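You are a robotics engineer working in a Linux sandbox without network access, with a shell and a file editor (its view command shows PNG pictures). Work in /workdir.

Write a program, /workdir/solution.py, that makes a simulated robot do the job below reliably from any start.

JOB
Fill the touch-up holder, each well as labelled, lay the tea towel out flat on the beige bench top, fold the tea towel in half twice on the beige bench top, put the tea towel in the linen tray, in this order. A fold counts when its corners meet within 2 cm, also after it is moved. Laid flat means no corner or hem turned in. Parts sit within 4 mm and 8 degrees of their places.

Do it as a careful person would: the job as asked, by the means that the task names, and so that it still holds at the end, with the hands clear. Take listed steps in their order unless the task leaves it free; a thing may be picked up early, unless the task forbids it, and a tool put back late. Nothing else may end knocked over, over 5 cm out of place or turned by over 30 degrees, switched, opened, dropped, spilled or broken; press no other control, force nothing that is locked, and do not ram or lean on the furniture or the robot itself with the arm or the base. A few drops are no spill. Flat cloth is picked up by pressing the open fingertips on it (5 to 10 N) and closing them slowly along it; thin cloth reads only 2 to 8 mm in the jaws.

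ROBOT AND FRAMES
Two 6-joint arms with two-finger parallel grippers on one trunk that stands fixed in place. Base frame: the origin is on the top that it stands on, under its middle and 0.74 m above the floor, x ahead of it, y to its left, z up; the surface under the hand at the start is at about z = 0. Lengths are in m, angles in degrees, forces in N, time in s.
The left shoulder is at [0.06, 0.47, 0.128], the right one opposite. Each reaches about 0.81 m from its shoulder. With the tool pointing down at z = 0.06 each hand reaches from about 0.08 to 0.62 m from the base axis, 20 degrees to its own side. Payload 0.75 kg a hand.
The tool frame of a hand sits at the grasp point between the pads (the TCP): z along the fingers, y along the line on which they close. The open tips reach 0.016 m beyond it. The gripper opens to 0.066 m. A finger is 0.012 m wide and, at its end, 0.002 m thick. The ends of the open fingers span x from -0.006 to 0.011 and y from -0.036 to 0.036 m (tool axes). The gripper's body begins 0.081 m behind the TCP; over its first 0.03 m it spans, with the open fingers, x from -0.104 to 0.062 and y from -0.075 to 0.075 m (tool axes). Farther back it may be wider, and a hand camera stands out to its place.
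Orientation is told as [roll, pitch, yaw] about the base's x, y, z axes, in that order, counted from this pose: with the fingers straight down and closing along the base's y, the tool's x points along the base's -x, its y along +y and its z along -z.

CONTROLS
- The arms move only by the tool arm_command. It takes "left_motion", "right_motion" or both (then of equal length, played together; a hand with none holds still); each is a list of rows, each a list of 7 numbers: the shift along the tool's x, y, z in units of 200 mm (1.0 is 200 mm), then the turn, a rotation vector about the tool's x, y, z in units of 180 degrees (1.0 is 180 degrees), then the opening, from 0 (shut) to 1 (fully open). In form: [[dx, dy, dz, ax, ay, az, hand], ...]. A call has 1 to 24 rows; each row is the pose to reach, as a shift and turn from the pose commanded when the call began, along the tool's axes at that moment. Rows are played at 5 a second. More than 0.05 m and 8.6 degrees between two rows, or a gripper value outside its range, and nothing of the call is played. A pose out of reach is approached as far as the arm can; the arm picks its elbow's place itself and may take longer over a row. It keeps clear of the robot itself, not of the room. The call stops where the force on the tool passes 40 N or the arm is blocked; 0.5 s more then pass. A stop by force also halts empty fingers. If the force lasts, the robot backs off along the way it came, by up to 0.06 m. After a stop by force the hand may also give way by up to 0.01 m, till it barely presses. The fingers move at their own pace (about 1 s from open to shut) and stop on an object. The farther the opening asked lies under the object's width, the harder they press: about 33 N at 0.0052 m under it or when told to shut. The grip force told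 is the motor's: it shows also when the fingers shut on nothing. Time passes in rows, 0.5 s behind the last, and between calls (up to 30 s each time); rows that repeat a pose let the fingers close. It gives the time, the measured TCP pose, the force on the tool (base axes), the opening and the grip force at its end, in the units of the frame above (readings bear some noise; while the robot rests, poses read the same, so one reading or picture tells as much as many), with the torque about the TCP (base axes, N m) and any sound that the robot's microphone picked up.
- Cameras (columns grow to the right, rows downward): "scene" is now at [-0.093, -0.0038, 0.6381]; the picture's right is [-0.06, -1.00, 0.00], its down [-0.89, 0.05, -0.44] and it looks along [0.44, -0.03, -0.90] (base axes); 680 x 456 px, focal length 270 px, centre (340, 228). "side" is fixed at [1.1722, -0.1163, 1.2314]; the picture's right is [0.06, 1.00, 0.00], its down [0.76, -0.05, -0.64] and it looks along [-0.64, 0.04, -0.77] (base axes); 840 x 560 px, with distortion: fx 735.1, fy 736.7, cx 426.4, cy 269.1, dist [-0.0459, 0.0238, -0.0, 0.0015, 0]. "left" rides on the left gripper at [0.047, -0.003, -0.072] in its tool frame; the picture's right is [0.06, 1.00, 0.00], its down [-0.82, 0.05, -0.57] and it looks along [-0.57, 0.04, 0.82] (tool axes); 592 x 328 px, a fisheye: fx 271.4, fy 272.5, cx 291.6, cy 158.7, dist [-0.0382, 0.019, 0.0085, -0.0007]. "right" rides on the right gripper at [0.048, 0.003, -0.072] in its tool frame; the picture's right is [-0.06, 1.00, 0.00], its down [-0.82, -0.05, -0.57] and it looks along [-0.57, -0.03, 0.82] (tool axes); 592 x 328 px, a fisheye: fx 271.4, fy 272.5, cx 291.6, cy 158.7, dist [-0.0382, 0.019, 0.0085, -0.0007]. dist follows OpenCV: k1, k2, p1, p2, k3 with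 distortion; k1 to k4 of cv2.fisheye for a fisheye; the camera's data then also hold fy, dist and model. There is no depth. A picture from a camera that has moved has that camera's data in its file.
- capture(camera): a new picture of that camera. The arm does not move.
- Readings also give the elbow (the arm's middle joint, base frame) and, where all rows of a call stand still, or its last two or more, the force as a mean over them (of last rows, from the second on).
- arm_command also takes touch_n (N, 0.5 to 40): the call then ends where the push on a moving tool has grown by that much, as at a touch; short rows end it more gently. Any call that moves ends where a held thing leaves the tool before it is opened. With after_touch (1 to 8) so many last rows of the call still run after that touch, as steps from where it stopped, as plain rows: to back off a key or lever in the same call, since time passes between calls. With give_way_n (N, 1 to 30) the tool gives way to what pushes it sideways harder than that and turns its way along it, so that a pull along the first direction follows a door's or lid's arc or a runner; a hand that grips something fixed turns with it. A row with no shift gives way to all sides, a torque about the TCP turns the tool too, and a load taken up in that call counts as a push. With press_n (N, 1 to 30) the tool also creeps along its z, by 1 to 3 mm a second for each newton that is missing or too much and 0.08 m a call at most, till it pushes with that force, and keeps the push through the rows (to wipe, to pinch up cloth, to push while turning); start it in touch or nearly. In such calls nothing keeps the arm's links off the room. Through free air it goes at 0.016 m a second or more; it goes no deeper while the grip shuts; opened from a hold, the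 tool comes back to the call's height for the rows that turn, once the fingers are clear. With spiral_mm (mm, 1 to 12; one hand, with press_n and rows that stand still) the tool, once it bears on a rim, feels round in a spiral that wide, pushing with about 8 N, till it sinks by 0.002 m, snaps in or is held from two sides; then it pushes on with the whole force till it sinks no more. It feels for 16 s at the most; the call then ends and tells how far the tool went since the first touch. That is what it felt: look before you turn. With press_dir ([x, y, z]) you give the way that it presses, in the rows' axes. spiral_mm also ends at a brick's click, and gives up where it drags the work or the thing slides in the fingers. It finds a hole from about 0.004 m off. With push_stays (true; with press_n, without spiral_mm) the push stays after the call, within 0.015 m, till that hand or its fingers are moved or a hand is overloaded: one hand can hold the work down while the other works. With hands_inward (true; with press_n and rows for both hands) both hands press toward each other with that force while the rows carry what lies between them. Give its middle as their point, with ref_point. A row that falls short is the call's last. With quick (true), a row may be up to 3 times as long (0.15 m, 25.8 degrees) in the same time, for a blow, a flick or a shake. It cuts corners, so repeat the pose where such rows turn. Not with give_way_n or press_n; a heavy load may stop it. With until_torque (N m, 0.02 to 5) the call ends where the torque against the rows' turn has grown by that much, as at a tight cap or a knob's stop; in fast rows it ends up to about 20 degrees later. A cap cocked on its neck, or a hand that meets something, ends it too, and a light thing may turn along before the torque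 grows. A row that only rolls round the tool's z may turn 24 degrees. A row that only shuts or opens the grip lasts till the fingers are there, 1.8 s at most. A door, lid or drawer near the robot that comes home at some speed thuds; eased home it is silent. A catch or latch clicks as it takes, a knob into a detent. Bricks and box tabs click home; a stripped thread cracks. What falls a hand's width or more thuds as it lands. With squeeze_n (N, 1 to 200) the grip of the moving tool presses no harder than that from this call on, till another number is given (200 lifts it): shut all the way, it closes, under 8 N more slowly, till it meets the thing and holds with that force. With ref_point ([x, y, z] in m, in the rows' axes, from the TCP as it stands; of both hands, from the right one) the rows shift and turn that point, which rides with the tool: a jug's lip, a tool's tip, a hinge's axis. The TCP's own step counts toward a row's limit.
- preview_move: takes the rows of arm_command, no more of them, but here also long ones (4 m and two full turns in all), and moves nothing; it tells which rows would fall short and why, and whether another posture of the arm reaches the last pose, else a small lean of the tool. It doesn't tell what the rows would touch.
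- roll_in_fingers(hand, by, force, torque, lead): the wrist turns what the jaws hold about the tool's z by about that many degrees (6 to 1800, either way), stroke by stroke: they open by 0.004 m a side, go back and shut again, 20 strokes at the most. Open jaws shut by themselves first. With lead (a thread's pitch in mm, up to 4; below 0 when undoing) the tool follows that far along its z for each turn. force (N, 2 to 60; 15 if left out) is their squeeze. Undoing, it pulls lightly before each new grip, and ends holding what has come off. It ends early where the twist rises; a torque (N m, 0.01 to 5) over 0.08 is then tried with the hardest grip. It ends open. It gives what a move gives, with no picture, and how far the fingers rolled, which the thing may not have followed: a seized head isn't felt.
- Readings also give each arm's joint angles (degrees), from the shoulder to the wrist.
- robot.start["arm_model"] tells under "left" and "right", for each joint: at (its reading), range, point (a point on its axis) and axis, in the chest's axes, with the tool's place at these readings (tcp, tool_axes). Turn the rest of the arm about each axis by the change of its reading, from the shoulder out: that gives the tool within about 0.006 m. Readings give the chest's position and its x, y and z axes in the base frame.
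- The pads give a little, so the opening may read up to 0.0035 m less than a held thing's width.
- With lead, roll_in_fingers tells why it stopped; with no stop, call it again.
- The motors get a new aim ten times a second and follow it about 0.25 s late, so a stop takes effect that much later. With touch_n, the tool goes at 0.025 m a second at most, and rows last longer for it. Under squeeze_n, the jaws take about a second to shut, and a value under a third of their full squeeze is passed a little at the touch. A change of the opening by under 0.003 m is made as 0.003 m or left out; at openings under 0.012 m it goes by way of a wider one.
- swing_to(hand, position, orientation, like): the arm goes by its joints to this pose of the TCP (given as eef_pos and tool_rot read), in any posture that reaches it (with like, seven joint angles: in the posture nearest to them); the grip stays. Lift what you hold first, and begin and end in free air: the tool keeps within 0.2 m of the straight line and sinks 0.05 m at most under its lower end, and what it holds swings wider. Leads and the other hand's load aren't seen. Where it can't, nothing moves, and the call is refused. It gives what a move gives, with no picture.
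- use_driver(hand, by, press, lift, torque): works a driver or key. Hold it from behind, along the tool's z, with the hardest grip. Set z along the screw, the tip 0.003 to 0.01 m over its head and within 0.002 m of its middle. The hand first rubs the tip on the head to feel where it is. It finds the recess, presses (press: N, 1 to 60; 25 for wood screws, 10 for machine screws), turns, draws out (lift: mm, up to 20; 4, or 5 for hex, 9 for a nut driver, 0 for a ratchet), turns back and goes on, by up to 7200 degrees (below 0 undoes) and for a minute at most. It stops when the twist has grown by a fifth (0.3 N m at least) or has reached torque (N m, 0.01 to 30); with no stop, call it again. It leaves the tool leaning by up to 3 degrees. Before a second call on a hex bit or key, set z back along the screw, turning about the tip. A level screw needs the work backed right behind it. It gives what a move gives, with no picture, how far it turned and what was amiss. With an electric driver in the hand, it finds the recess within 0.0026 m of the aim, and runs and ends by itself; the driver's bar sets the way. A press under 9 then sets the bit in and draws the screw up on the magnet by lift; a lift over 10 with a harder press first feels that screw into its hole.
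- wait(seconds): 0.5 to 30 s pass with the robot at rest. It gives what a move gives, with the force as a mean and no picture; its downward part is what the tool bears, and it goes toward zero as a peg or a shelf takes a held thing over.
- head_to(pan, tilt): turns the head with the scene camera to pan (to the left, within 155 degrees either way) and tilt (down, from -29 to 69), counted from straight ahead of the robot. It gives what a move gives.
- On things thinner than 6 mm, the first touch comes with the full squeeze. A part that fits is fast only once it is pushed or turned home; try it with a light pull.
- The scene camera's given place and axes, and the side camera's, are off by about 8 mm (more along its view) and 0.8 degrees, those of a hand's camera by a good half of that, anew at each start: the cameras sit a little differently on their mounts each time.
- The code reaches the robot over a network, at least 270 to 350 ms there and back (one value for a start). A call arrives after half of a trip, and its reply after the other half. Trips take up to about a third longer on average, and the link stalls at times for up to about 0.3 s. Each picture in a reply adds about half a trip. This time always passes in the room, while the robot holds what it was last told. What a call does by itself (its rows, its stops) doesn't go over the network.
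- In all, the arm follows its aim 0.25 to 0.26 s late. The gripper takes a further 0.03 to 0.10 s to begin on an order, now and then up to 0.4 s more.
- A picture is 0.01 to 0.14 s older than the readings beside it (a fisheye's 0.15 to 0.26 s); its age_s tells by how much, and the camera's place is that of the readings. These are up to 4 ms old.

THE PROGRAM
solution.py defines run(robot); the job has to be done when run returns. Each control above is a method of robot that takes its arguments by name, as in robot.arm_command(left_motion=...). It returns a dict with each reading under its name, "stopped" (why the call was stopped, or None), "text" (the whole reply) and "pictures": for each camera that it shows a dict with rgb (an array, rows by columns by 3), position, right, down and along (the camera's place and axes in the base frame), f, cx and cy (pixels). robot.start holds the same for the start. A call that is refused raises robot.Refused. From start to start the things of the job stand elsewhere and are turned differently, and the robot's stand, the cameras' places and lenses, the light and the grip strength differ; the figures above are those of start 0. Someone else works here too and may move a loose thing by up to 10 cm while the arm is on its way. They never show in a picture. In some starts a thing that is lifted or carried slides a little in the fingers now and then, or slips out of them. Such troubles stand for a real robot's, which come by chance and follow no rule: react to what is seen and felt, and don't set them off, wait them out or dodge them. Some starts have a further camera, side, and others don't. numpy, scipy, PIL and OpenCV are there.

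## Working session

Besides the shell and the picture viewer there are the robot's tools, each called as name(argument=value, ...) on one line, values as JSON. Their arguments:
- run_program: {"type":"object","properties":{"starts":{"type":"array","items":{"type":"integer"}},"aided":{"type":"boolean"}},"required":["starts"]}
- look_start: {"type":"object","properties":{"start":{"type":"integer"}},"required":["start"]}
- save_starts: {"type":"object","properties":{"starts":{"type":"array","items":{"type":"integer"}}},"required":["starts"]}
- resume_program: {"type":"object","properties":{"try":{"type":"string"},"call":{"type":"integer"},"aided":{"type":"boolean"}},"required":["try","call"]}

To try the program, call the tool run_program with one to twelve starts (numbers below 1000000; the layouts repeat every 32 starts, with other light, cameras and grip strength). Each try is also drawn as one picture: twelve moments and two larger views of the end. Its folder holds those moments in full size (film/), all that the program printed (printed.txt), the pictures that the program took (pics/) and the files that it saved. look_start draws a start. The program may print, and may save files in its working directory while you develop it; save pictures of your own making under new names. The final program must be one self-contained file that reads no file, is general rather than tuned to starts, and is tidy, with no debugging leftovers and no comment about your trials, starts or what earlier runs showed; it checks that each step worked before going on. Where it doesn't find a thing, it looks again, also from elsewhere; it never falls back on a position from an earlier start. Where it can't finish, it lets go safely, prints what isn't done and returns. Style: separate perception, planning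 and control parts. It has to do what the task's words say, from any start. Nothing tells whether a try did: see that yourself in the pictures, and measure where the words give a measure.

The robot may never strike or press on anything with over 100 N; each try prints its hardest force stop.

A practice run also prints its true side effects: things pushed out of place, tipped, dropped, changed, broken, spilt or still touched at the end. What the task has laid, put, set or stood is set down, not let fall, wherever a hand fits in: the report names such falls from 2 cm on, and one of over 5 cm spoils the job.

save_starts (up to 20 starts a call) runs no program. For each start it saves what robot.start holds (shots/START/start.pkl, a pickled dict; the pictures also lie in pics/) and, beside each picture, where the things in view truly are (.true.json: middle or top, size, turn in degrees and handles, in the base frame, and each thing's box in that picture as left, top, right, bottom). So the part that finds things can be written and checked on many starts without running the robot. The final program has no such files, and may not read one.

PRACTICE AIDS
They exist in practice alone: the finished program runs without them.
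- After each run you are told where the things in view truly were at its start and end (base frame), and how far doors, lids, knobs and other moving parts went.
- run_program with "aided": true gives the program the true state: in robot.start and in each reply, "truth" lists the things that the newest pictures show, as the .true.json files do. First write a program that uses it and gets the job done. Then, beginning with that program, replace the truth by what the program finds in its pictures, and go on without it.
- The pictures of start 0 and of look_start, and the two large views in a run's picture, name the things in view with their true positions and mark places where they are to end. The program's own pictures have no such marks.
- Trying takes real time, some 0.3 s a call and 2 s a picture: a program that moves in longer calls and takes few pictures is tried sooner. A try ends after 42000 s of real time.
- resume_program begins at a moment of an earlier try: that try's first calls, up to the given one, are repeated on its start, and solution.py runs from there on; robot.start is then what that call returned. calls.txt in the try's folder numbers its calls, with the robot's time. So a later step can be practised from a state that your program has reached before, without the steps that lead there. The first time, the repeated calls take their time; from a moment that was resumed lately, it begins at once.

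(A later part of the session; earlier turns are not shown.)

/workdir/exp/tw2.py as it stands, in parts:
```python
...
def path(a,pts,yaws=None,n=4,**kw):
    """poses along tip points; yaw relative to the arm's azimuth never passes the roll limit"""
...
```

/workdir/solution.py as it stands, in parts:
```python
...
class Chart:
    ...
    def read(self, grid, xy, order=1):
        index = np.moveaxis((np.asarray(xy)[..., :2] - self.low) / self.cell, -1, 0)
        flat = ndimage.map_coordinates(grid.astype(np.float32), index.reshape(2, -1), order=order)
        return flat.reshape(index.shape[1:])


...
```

```bash
cd /workdir && ls runs/109_start126 && ls runs/109_start126/pics | grep png | awk -F_ '$1>=480' | tr '\n' ' ' && python3 - <<'E'
import cv2,numpy as np
d='runs/109_start126/pics/'
s=cv2.imread(d+'591_scene.png')
cv2.imwrite('tmp/s126.png',cv2.resize(s,None,fx=2.2,fy=2.2,interpolation=cv2.INTER_CUBIC))
ims=[]
for n in ['593_left','595_right','598_left','599_right','606_left','607_right']:
    im=cv2.imread(d+n+'.png'); im=cv2.resize(im,None,fx=1.4,fy=1.4,interpolation=cv2.INTER_CUBIC)
    cv2.putText(im,n,(8,22),cv2.FONT_HERSHEY_SIMPLEX,0.7,(0,0,255),2); ims.append(im)
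cv2.imwrite('tmp/h126.png',np.vstack([np.hstack(ims[i:i+2]) for i in range(0,6,2)]))
E
```

```text
calls.txt
film
film.png
pics
printed.txt
solution.py
480_scene.png 482_left.png 484_right.png 487_left.png 488_right.png 489_left.png 493_left.png 494_right.png 503_right.png 510_right.png 518_right.png 521_left.png 522_right.png 533_scene.png 535_left.png 537_right.png 541_left.png 554_right.png 591_scene.png 593_left.png 595_right.png 598_left.png 599_right.png 600_left.png 606_left.png 607_right.png 615_right.png 618_left.png 619_right.png 653_scene.png 672_scene.png 674_left.png 678_left.png 679_right.png 680_left.png 686_left.png 687_right.png 694_right.png 732_scene.png 734_right.png 736_right.png 746_scene.png 763_scene.png 765_right.png 
```

View /workdir/tmp/s126.png

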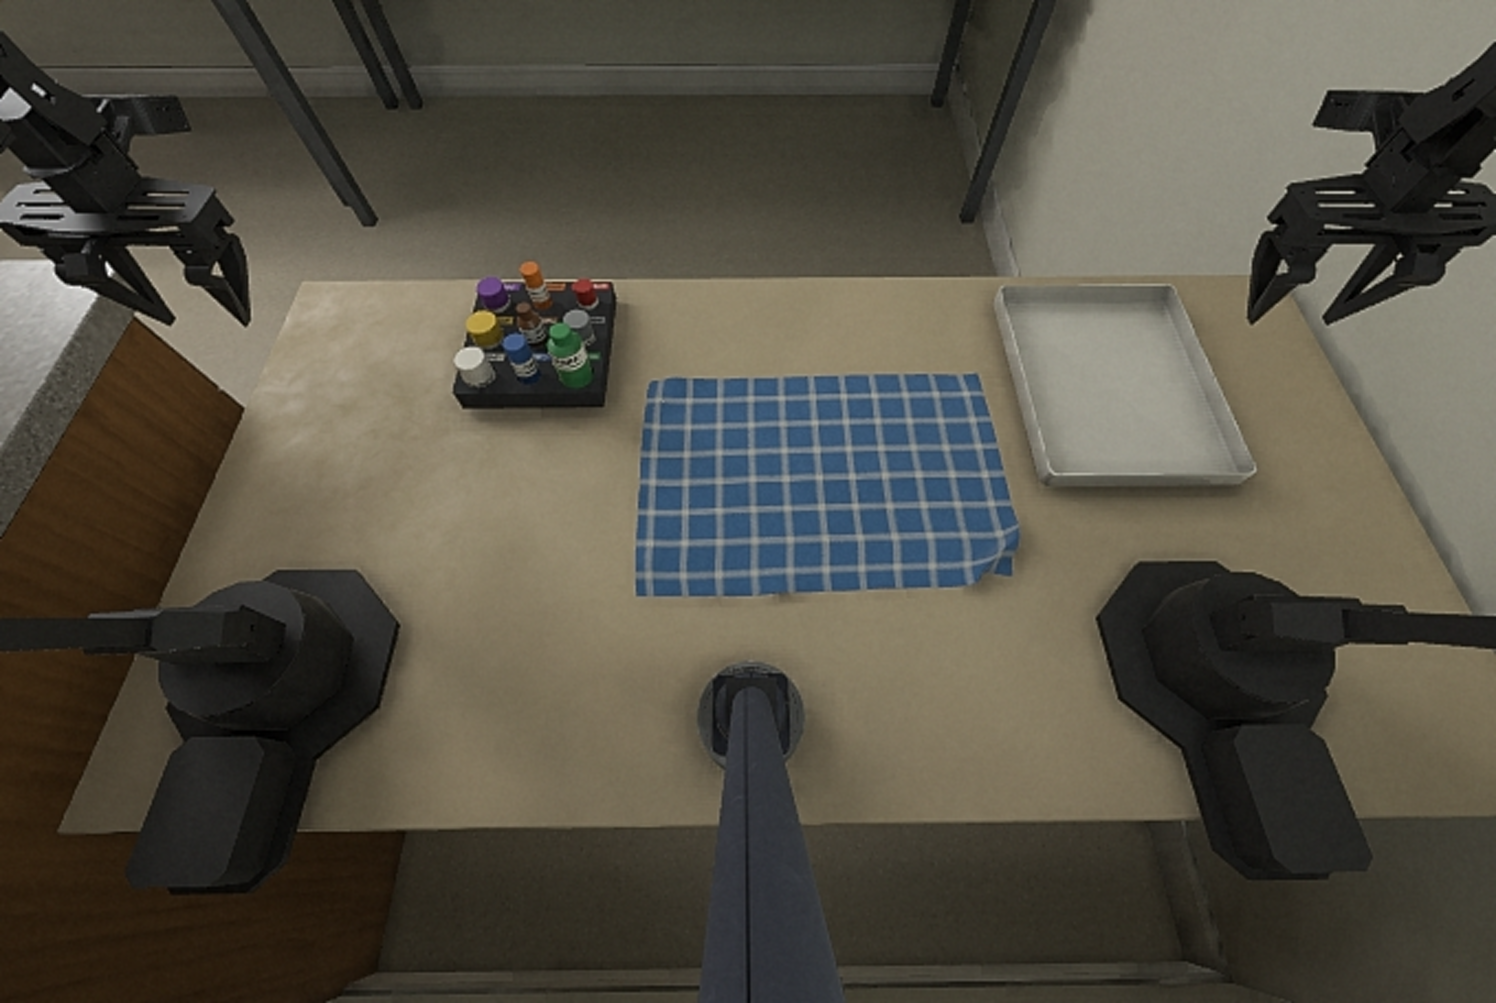

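View /workdir/tmp/h126.png

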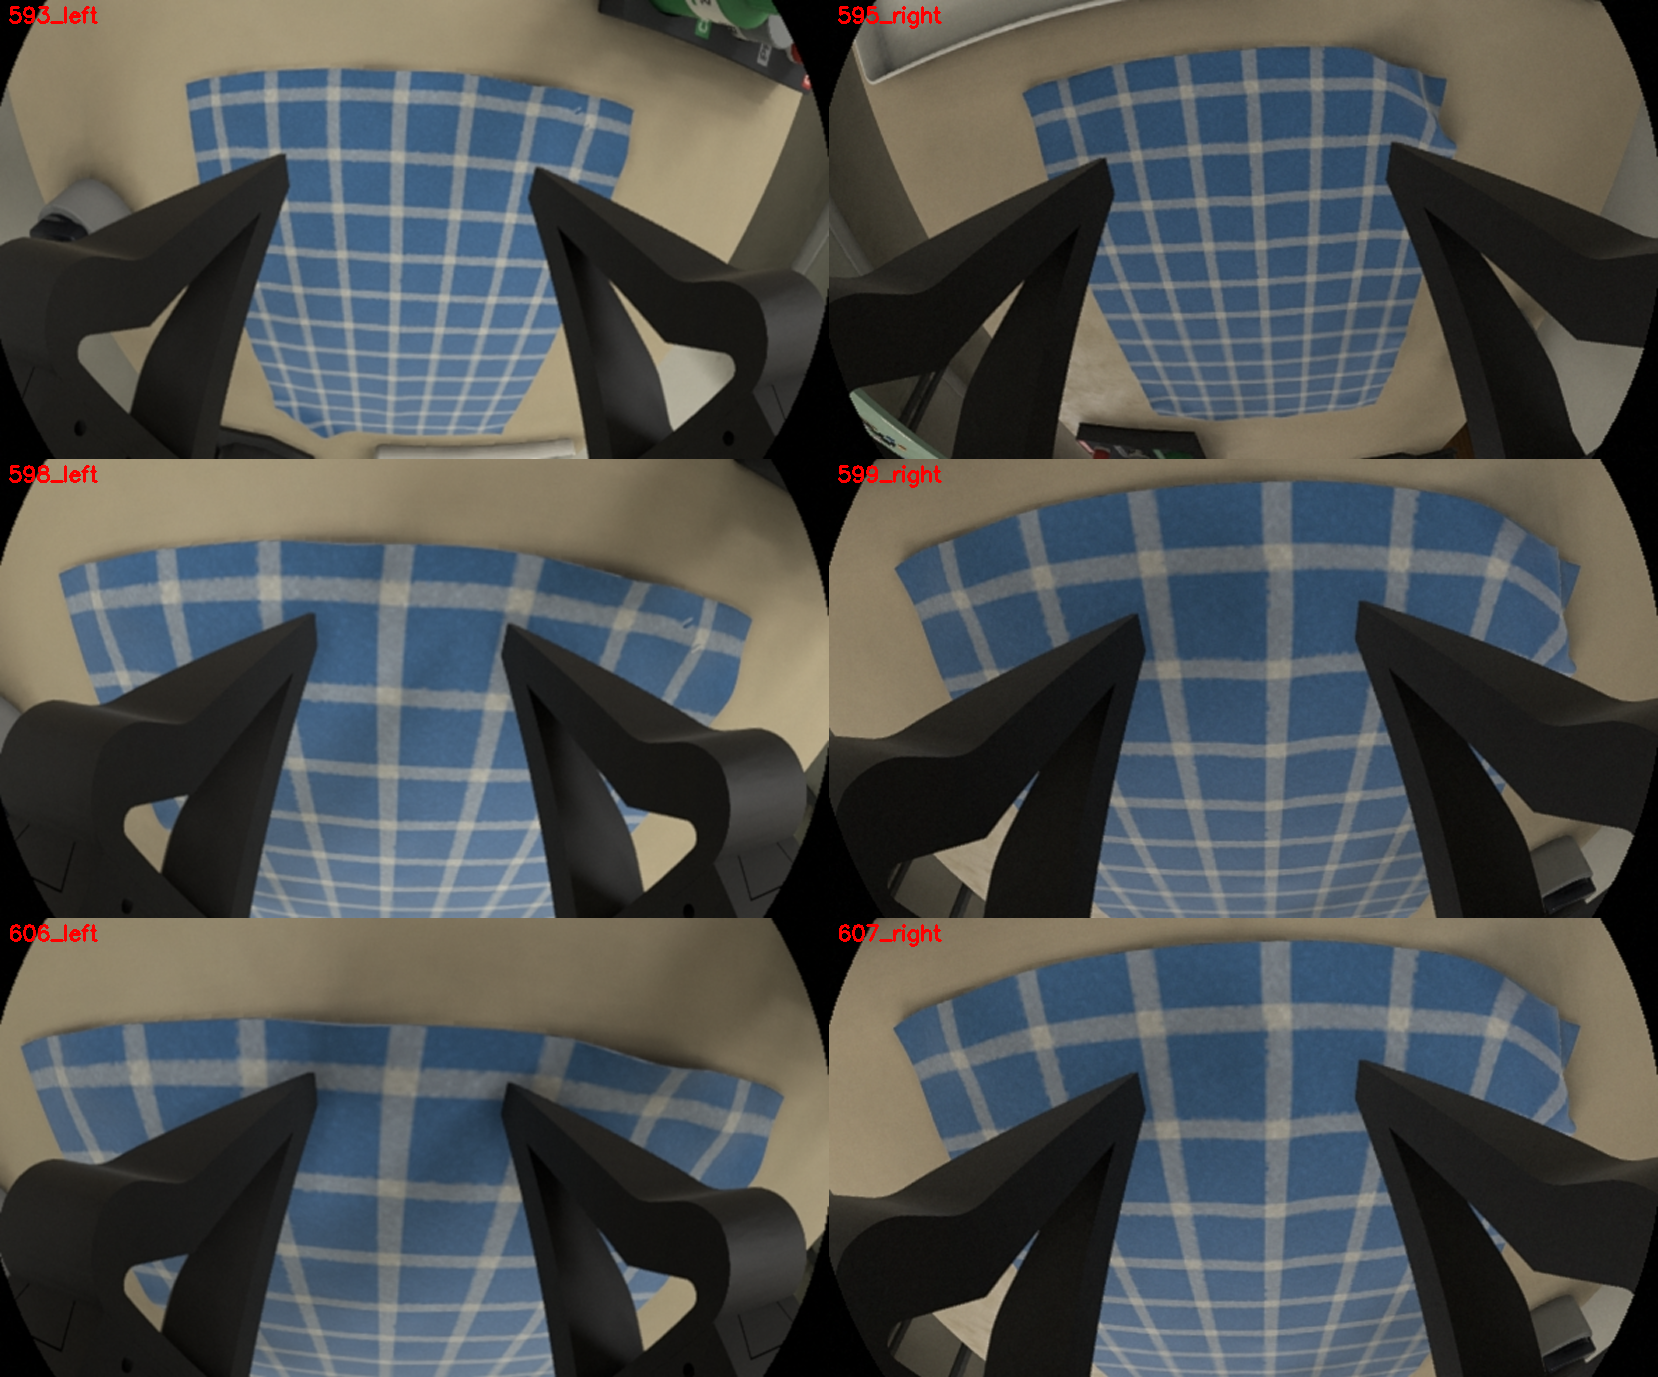

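```bash
cd /workdir && python3 - <<'E'
import cv2,numpy as np
d='runs/109_start126/pics/'
s=cv2.imread(d+'480_scene.png')[100:330,170:585]
ims=[cv2.resize(s,(829,459),interpolation=cv2.INTER_CUBIC)]
cv2.putText(ims[0],'480_scene',(8,22),cv2.FONT_HERSHEY_SIMPLEX,0.7,(0,0,255),2)
for n in ['482_left','484_right','488_right']:
    im=cv2.imread(d+n+'.png'); im=cv2.resize(im,(829,459),interpolation=cv2.INTER_CUBIC)
    cv2.putText(im,n,(8,22),cv2.FONT_HERSHEY_SIMPLEX,0.7,(0,0,255),2); ims.append(im)
cv2.imwrite('tmp/h126b.png',np.vstack([np.hstack(ims[i:i+2]) for i in range(0,4,2)]))
E
for s in 124 125 127 128 129 130 131 132 133 134 135; do echo "== $s"; cat runs/109_start$s/printed.txt | uniq -c; done
```

```text
== 124
      1 Opening the towel up.
      1 Laying the towel out by its far hem.
      1 Taking the towel anew, as the towel slipped out of one hand.
      1 Opening the towel up.
      1 Laying the towel out by its far hem.
      1 Laying the towel out by its near hem.
      1 Laying the towel out by its far hem.
      1 The towel lies flat; folding it.
      1 The first fold is even; folding again.
      1 The layers do not lie on each other: the piece measures 0.224 by 0.157 m.
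      1 Opening the towel up.
      1 Laying the towel out by its far hem.
      1 Laying the towel out by its near hem.
      1 The towel lies flat; folding it.
      1 The first fold is even; folding again.
      1 The layers do not lie on each other: the piece measures 0.225 by 0.154 m.
      1 Opening the towel up.
      1 Laying the towel out by its far hem.
      1 Laying the towel out by its near hem.
      1 The towel lies flat; folding it.
      1 The first fold is even; folding again.
      1 Taking the towel anew, as the fold's line was not pinched evenly and through all layers.
      1 The first fold is even; folding again.
      1 Taking the towel anew, as the fold's line was not pinched evenly and through all layers.
      1 The first fold is even; folding again.
      1 Taking the towel anew, as the fold's line was not pinched evenly and through all layers.
      1 Opening the towel up.
      1 Laying the towel out by its far hem.
      1 Laying the towel out by its near hem.
      1 Laying the towel out by its far hem.
      1 The towel lies flat; folding it.
      1 The first fold is even; folding again.
      1 The second fold is even; taking the towel to the tray.
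      1 Done: the holder is filled, and the towel lies folded twice in the tray.
== 125
      1 Opening the towel up.
      1 Laying the towel out by its far hem.
      1 Laying the towel out by its near hem.
      1 Laying the towel out by its far hem.
      1 The towel lies flat; folding it.
      1 The first fold is even; folding again.
      1 The second fold is even; taking the towel to the tray.
      1 Done: the holder is filled, and the towel lies folded twice in the tray.
== 127
      1 Looking again, as the container slipped out.
      1 Opening the towel up.
      1 Laying the towel out by its far hem.
      1 Laying the towel out by its near hem.
      1 The towel lies flat; folding it.
      1 Taking the towel anew, as the fold's line was not pinched evenly and through all layers.
      1 Laying the towel out by its far hem.
      1 Laying the towel out by its near hem.
      1 The towel lies flat; folding it.
      1 Taking the towel anew, as the fold's line was not pinched evenly and through all layers.
      1 Laying the towel out by its far hem.
      1 The towel lies flat; folding it.
      1 Taking the towel anew, as the fold's line was not pinched evenly and through all layers.
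      1 Laying the towel out by its near hem.
      1 The towel lies flat; folding it.
      1 The layers do not lie on each other: the piece measures 0.447 by 0.144 m.
      1 Opening the towel up.
      1 Laying the towel out by its far hem.
      1 Laying the towel out by its near hem.
      1 The towel lies flat; folding it.
      1 The first fold is even; folding again.
      1 The layers do not lie on each other: the piece measures 0.225 by 0.164 m.
      1 Opening the towel up.
      1 Taking the towel anew, as no two opposite corners of the towel were found.
      1 Opening the towel up.
      1 Laying the towel out by its far hem.
      1 Laying the towel out by its near hem.
      1 The towel lies flat; folding it.
      1 The first fold is even; folding again.
      1 The second fold is even; taking the towel to the tray.
      1 Done: the holder is filled, and the towel lies folded twice in the tray.
== 128
      1 Opening the towel up.
      2 Laying the towel out by its far hem.
      1 Laying the towel out by its near hem.
      1 The towel lies flat; folding it.
      1 The first fold is even; folding again.
      1 The second fold is even; taking the towel to the tray.
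      1 Done: the holder is filled, and the towel lies folded twice in the tray.
== 129
      1 Looking again, as the cavity paint pot is not where it was.
      1 Opening the towel up.
      1 Laying the towel out by its far hem.
      1 Laying the towel out by its near hem.
      1 The towel lies flat; folding it.
      1 The first fold is even; folding again.
      1 The layers do not lie on each other: the piece measures 0.223 by 0.162 m.
      1 Opening the towel up.
      1 Laying the towel out by its far hem.
      1 Laying the towel out by its near hem.
      1 Laying the towel out by its far hem.
      1 Laying the towel out by its near hem.
      1 Laying the towel out by its far hem.
      1 Laying the towel out by its near hem.
      1 Laying the towel out by its far hem.
      1 The towel lies flat; folding it.
      1 The first fold is even; folding again.
      1 The second fold is even; taking the towel to the tray.
      1 Done: the holder is filled, and the towel lies folded twice in the tray.
== 130
      1 Opening the towel up.
      1 Laying the towel out by its far hem.
      1 Laying the towel out by its near hem.
      1 The towel lies flat; folding it.
      1 The first fold is even; folding again.
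      1 The layers do not lie on each other: the piece measures 0.226 by 0.150 m.
      1 Opening the towel up.
      1 Laying the towel out by its far hem.
      1 The towel lies flat; folding it.
      1 The first fold is even; folding again.
      1 Taking the towel anew, as the fold's line was not pinched evenly and through all layers.
      1 The first fold is even; folding again.
      1 Opening the towel up.
      1 Laying the towel out by its near hem.
      1 Laying the towel out by its far hem.
      1 Laying the towel out by its near hem.
      1 Laying the towel out by its far hem.
      1 Laying the towel out by its near hem.
      1 Laying the towel out by its far hem.
      3 Opening the towel up.
      1 Laying the towel out by its far hem.
      1 Laying the towel out by its near hem.
      1 Laying the towel out by its far hem.
      1 Laying the towel out by its near hem.
      1 Laying the towel out by its far hem.
      1 Laying the towel out by its near hem.
      1 Laying the towel out by its far hem.
      1 Laying the towel out by its near hem.
      1 Laying the towel out by its far hem.
      2 Opening the towel up.
      1 Laying the towel out by its far hem.
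      1 Laying the towel out by its near hem.
      1 Laying the towel out by its far hem.
      1 Laying the towel out by its near hem.
      1 Laying the towel out by its far hem.
      1 The towel lies flat; folding it.
      1 Taking the towel anew, as the fold's line was not pinched evenly and through all layers.
      1 Laying the towel out by its near hem.
      1 The towel lies flat; folding it.
      1 The layers do not lie on each other: the piece measures 0.447 by 0.148 m.
      1 Opening the towel up.
      1 Laying the towel out by its far hem.
      1 Laying the towel out by its near hem.
      1 The towel lies flat; folding it.
      1 The first fold is even; folding again.
      1 The layers do not lie on each other: the piece measures 0.227 by 0.160 m.
      1 Opening the towel up.
      1 Laying the towel out by its far hem.
      1 Laying the towel out by its near hem.
      1 The towel lies flat; folding it.
      1 The first fold is even; folding again.
      1 The second fold is even; taking the towel to the tray.
      1 Done: the holder is filled, and the towel lies folded twice in the tray.
== 131
      1 Opening the towel up.
      2 Laying the towel out by its far hem.
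      1 The towel lies flat; folding it.
      1 The first fold is even; folding again.
      1 The second fold is even; taking the towel to the tray.
      1 Done: the holder is filled, and the towel lies folded twice in the tray.
== 132
      1 Opening the towel up.
      1 Laying the towel out by its far hem.
      1 Laying the towel out by its near hem.
      1 Laying the towel out by its far hem.
      1 Laying the towel out by its near hem.
      1 Laying the towel out by its far hem.
      1 Laying the towel out by its near hem.
      1 Opening the towel up.
      1 Laying the towel out by its far hem.
      1 Laying the towel out by its near hem.
      1 The towel lies flat; folding it.
      1 The layers do not lie on each other: the piece measures 0.448 by 0.145 m.
      1 Opening the towel up.
      1 Laying the towel out by its far hem.
      1 Laying the towel out by its near hem.
      1 The towel lies flat; folding it.
      1 The first fold is even; folding again.
      1 The second fold is even; taking the towel to the tray.
      1 Done: the holder is filled, and the towel lies folded twice in the tray.
== 133
      1 Looking again, as the sanding paste pot is not where it was.
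      1 Opening the towel up.
      1 Laying the towel out by its far hem.
      1 Laying the towel out by its near hem.
      2 Opening the towel up.
      1 Laying the towel out by its far hem.
      1 Laying the towel out by its near hem.
      1 Laying the towel out by its far hem.
      1 Laying the towel out by its near hem.
      1 Laying the towel out by its far hem.
      1 The towel lies flat; folding it.
      1 The layers do not lie on each other: the piece measures 0.447 by 0.147 m.
      1 Opening the towel up.
      1 Laying the towel out by its far hem.
      1 Laying the towel out by its near hem.
      1 The towel lies flat; folding it.
      1 The first fold is even; folding again.
      1 The second fold is even; taking the towel to the tray.
      1 Done: the holder is filled, and the towel lies folded twice in the tray.
== 134
      1 Looking again, as the primer pot is not where it was.
      1 Opening the towel up.
      1 Laying the towel out by its far hem.
      1 Laying the towel out by its near hem.
      1 Laying the towel out by its far hem.
      1 The towel lies flat; folding it.
      1 The first fold is even; folding again.
      1 The second fold is even; taking the towel to the tray.
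      1 Done: the holder is filled, and the towel lies folded twice in the tray.
== 135
      1 Opening the towel up.
      1 Laying the towel out by its near hem.
      1 Laying the towel out by its far hem.
      1 Laying the towel out by its near hem.
      1 The towel lies flat; folding it.
      1 The first fold is even; folding again.
      1 The second fold is even; taking the towel to the tray.
      1 Done: the holder is filled, and the towel lies folded twice in the tray.
```

View /workdir/tmp/h126b.png

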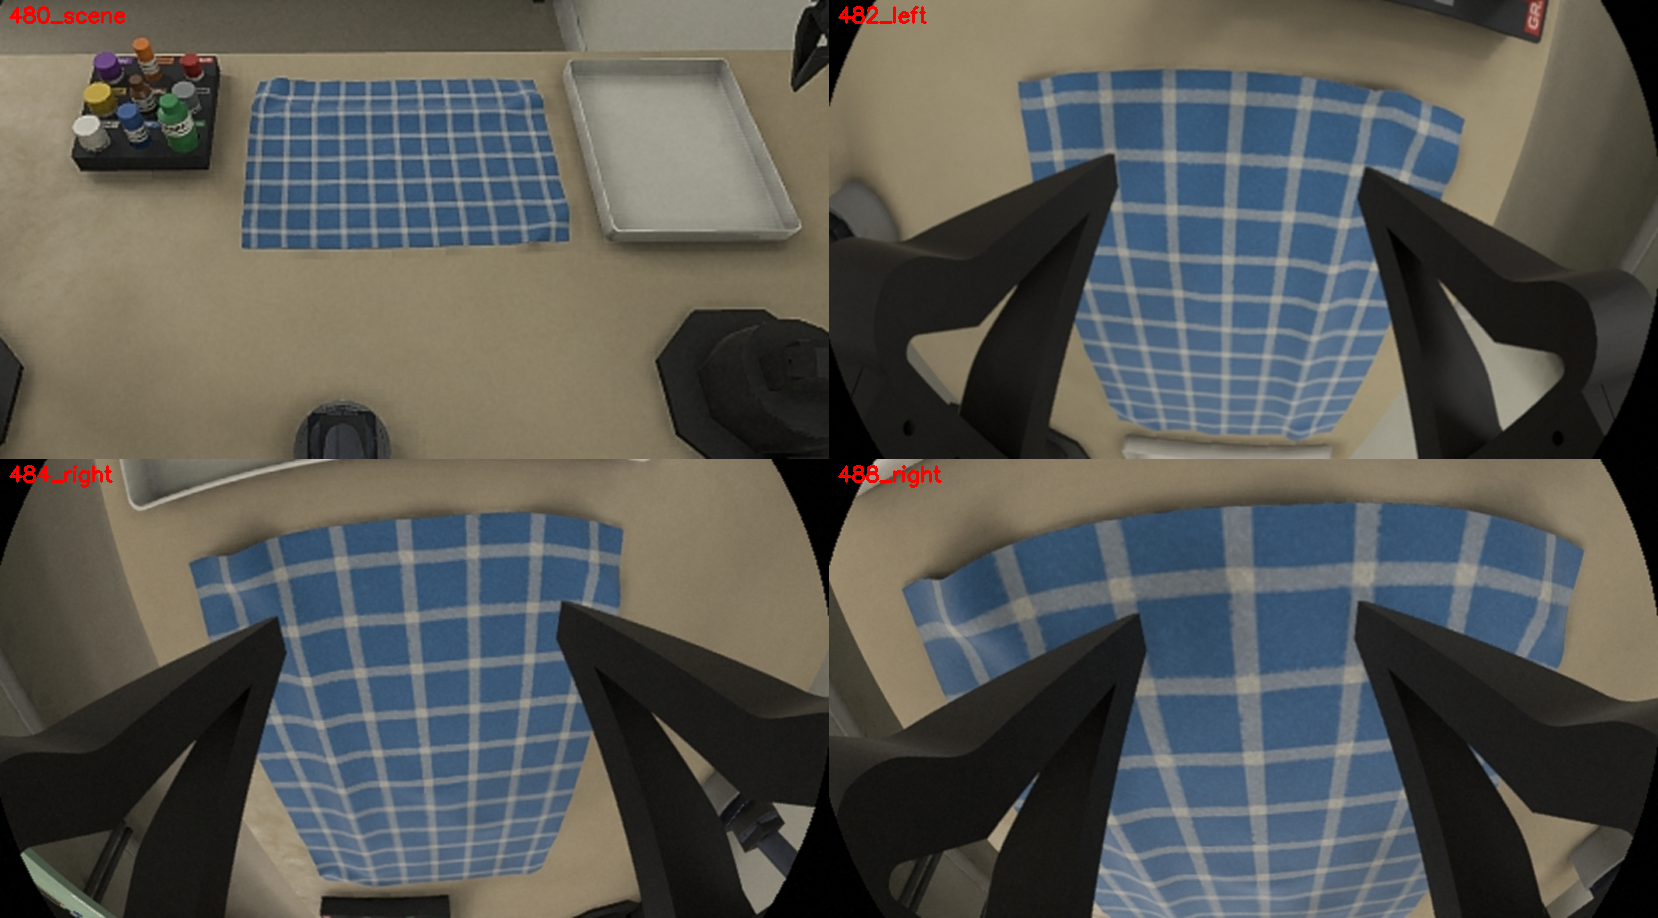

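```bash
cd /workdir && head -c 600 runs/109_start127/calls.txt; echo; echo ...; grep -n -i -E "left the|slip|stopp" runs/109_start127/calls.txt | cut -c1-220 | head -30; ls runs/109_start127/pics | grep png | head -110 | tr '\n' ' '
```

```text
1 0.9 s swing_to
2 2.1 s swing_to
3 5.4 s arm_command
4 6.9 s head_to
5 7.3 s capture
6 10.3 s arm_command
7 10.7 s capture
8 12.9 s arm_command
9 13.3 s capture
10 16.4 s arm_command
11 16.7 s capture
12 19.3 s arm_command
13 19.6 s capture
14 22.6 s arm_command
15 23.0 s capture
16 25.6 s arm_command
17 25.9 s capture
18 29.2 s arm_command
19 29.5 s capture
20 32.4 s arm_command
21 32.8 s capture
22 36.2 s arm_command
23 38.5 s arm_command
24 38.8 s capture
25 42.0 s arm_command
26 42.3 s capture
27 45.1 s arm_command
28 45.4 s capture
29 48.0 s arm_command
30 48.4 s capture
31 51.8 s arm_co
...
000_left.png 000_right.png 000_scene.png 000_side.png 006_scene.png 008_left.png 011_left.png 013_left.png 016_left.png 018_left.png 021_left.png 023_left.png 026_left.png 030_right.png 032_right.png 035_right.png 037_right.png 040_right.png 042_right.png 045_right.png 047_right.png 051_scene.png 053_scene.png 056_left.png 059_left.png 066_left.png 068_left.png 071_left.png 076_left.png 080_left.png 083_left.png 089_left.png 092_left.png 094_left.png 1010_right.png 101_left.png 1040_scene.png 1042_left.png 1044_right.png 1047_left.png 1048_right.png 1049_left.png 1056_left.png 1057_right.png 105_left.png 1062_right.png 1064_left.png 1065_right.png 108_left.png 1096_scene.png 1115_scene.png 1117_left.png 1121_left.png 1122_right.png 1123_left.png 1129_left.png 1130_right.png 1135_right.png 114_left.png 116_left.png 1170_scene.png 1172_right.png 1174_scene.png 1176_right.png 1187_left.png 1189_left.png 1191_left.png 119_left.png 1204_right.png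 1206_right.png 1208_right.png 1210_right.png 1212_right.png 1226_left.png 1228_left.png 1230_left.png 1232_left.png 1234_left.png 1247_right.png 1249_right.png 1251_right.png 1264_left.png 1266_left.png 1268_left.png 127_left.png 1287_scene.png 1289_left.png 1299_right.png 1301_right.png 1303_right.png 1305_right.png 1307_right.png 130_left.png 1320_left.png 1322_left.png 1324_left.png 1347_scene.png 1349_left.png 134_left.png 1359_right.png 1390_scene.png 1392_left.png 139_left.png 1403_right.png 1433_scene.png 1435_left.png 1437_right.png 1440_left.png 1441_right.png 1442_left.png 
```

```bash
cd /workdir && python3 - <<'E'
import cv2,numpy as np,glob,os
for s in (127,129,133,134):
    ns=sorted(int(os.path.basename(p).split('_')[0]) for p in glob.glob(f'runs/109_start{s}/pics/*_scene.png'))
    print(s,[n for n in ns if n<380])
rows=[]
for s in (127,129,133,134):
    ns=sorted(int(os.path.basename(p).split('_')[0]) for p in glob.glob(f'runs/109_start{s}/pics/*_scene.png'))
    ns=[n for n in ns if 52<n<330][:4]
    ims=[]
    for n in ns:
        im=cv2.imread(f'runs/109_start{s}/pics/{n:03d}_scene.png')
        im=cv2.resize(im,(480,322),interpolation=cv2.INTER_AREA)
        cv2.putText(im,f'{s}:{n}',(8,22),cv2.FONT_HERSHEY_SIMPLEX,0.7,(0,0,255),2); ims.append(im)
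    while len(ims)<4: ims.append(np.zeros_like(ims[0]))
    rows.append(np.hstack(ims))
cv2.imwrite('tmp/inc.png',np.vstack(rows))
E
grep -n "slipped out\|is not where it was" solution.py; grep -n -E "open\(|np\.load|pickle|imread|imwrite|truth|\.save\(" solution.py; python3 -c "import ast;ast.parse(open('solution.py').read());print('parses')"
```

```text
127 [0, 6, 51, 53, 146, 284, 348]
129 [0, 6, 51, 53, 169, 295, 354]
133 [0, 6, 51, 53, 115, 281, 340]
134 [0, 6, 51, 53, 133, 268, 329, 377]
1872:    return Trouble(f"the {load} slipped out" if "left the tool" in stopped else "an arm was stopped on its way")
2140:            raise Trouble("the towel slipped out of the fingers")
2142:            raise Dangling("the towel slipped out of one hand", holding[0])
2525:        """Looks at the container from above, and again while it is not where it was thought to be."""
2540:        raise Trouble(f"the {kind.name} is not where it was")
2557:            raise Trouble(f"the {kind.name} is not where it was")
2623:        raise Trouble("the holder is not where it was")
2641:                raise Trouble("the holder is not where it was")
2751:            raise Trouble("the towel's corner is not where it was")
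2804:            raise Trouble("the towel is not where it was")
parses
```

View /workdir/tmp/inc.png

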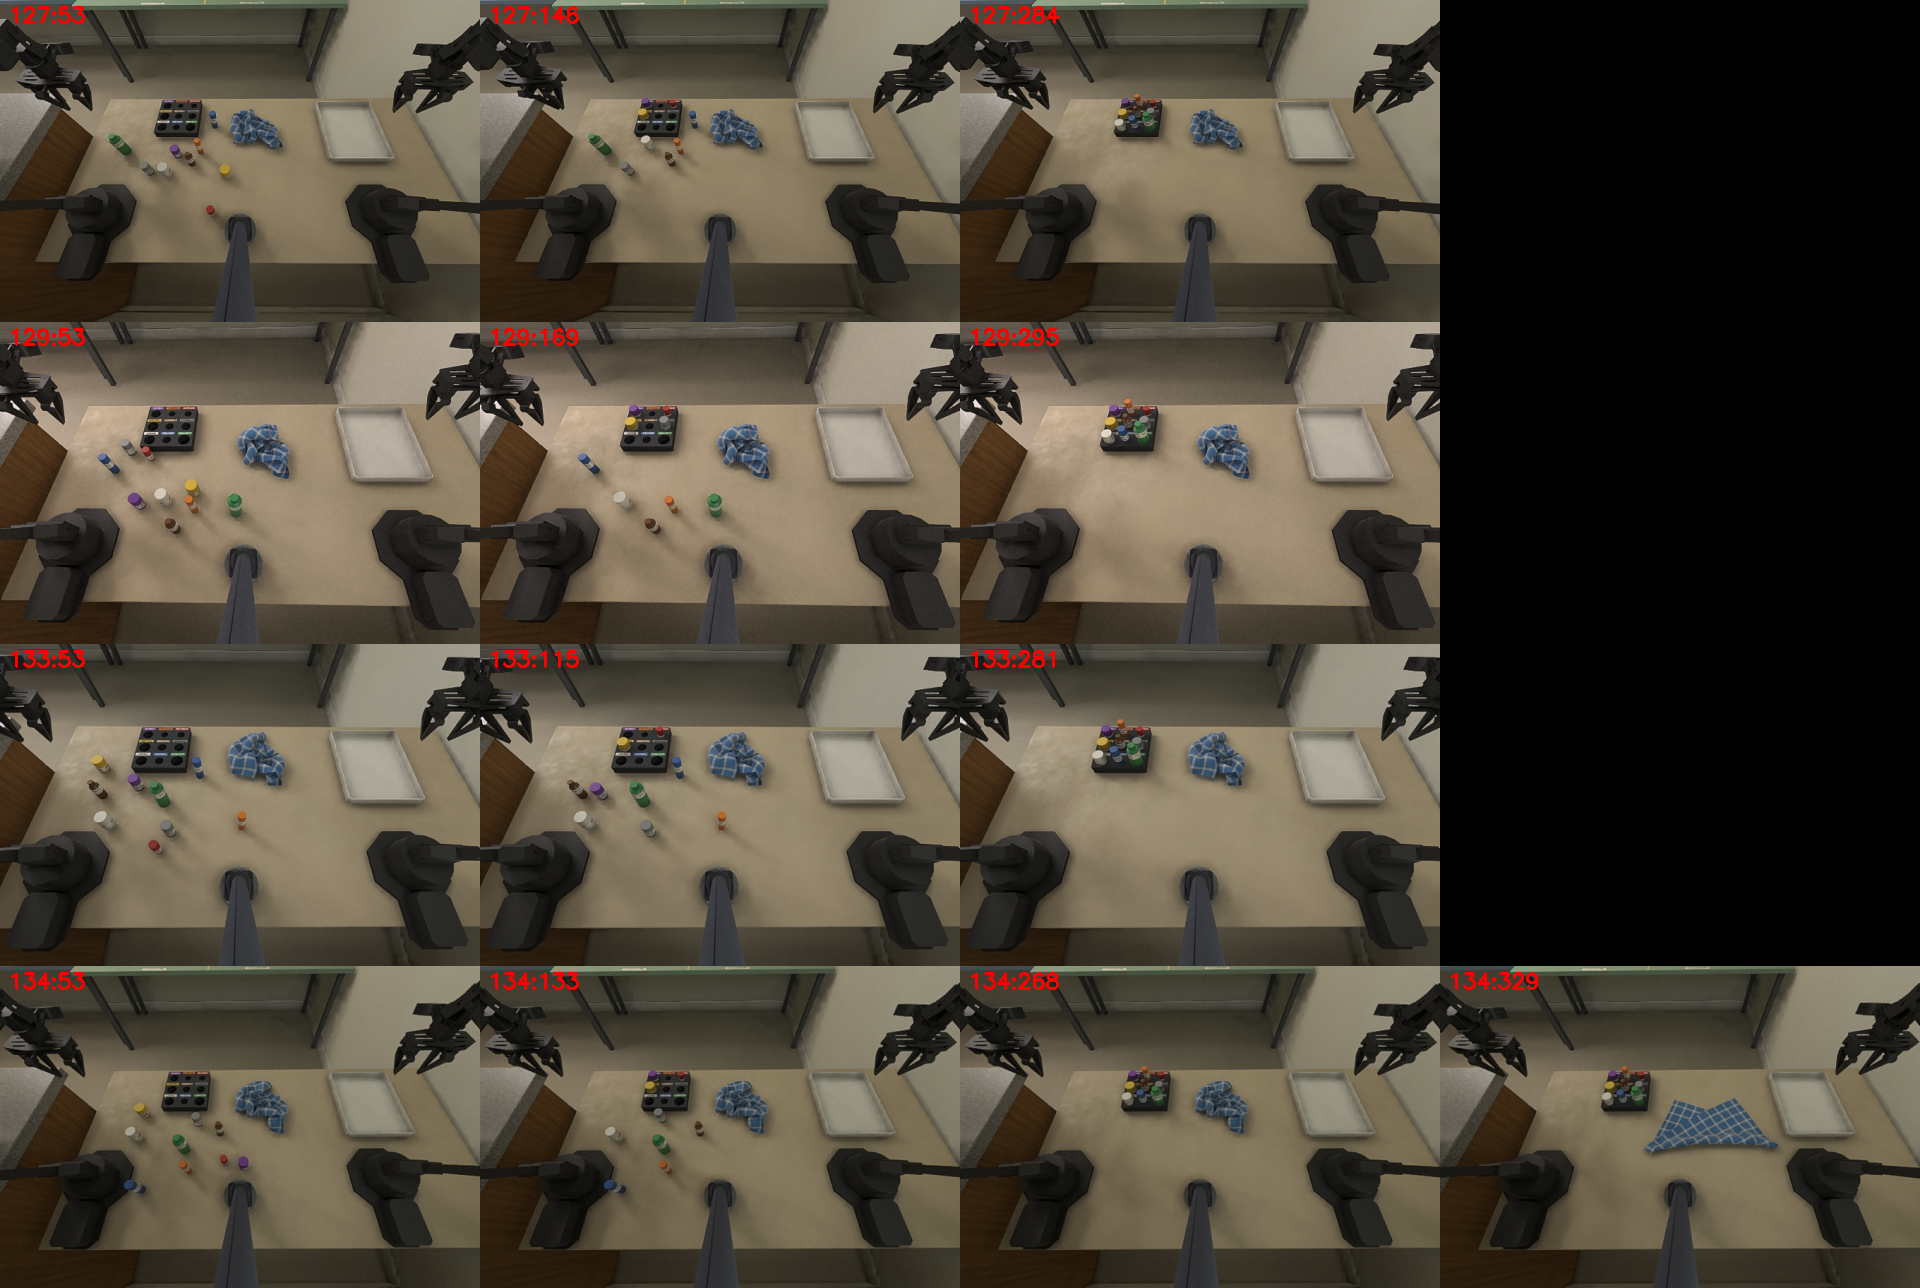

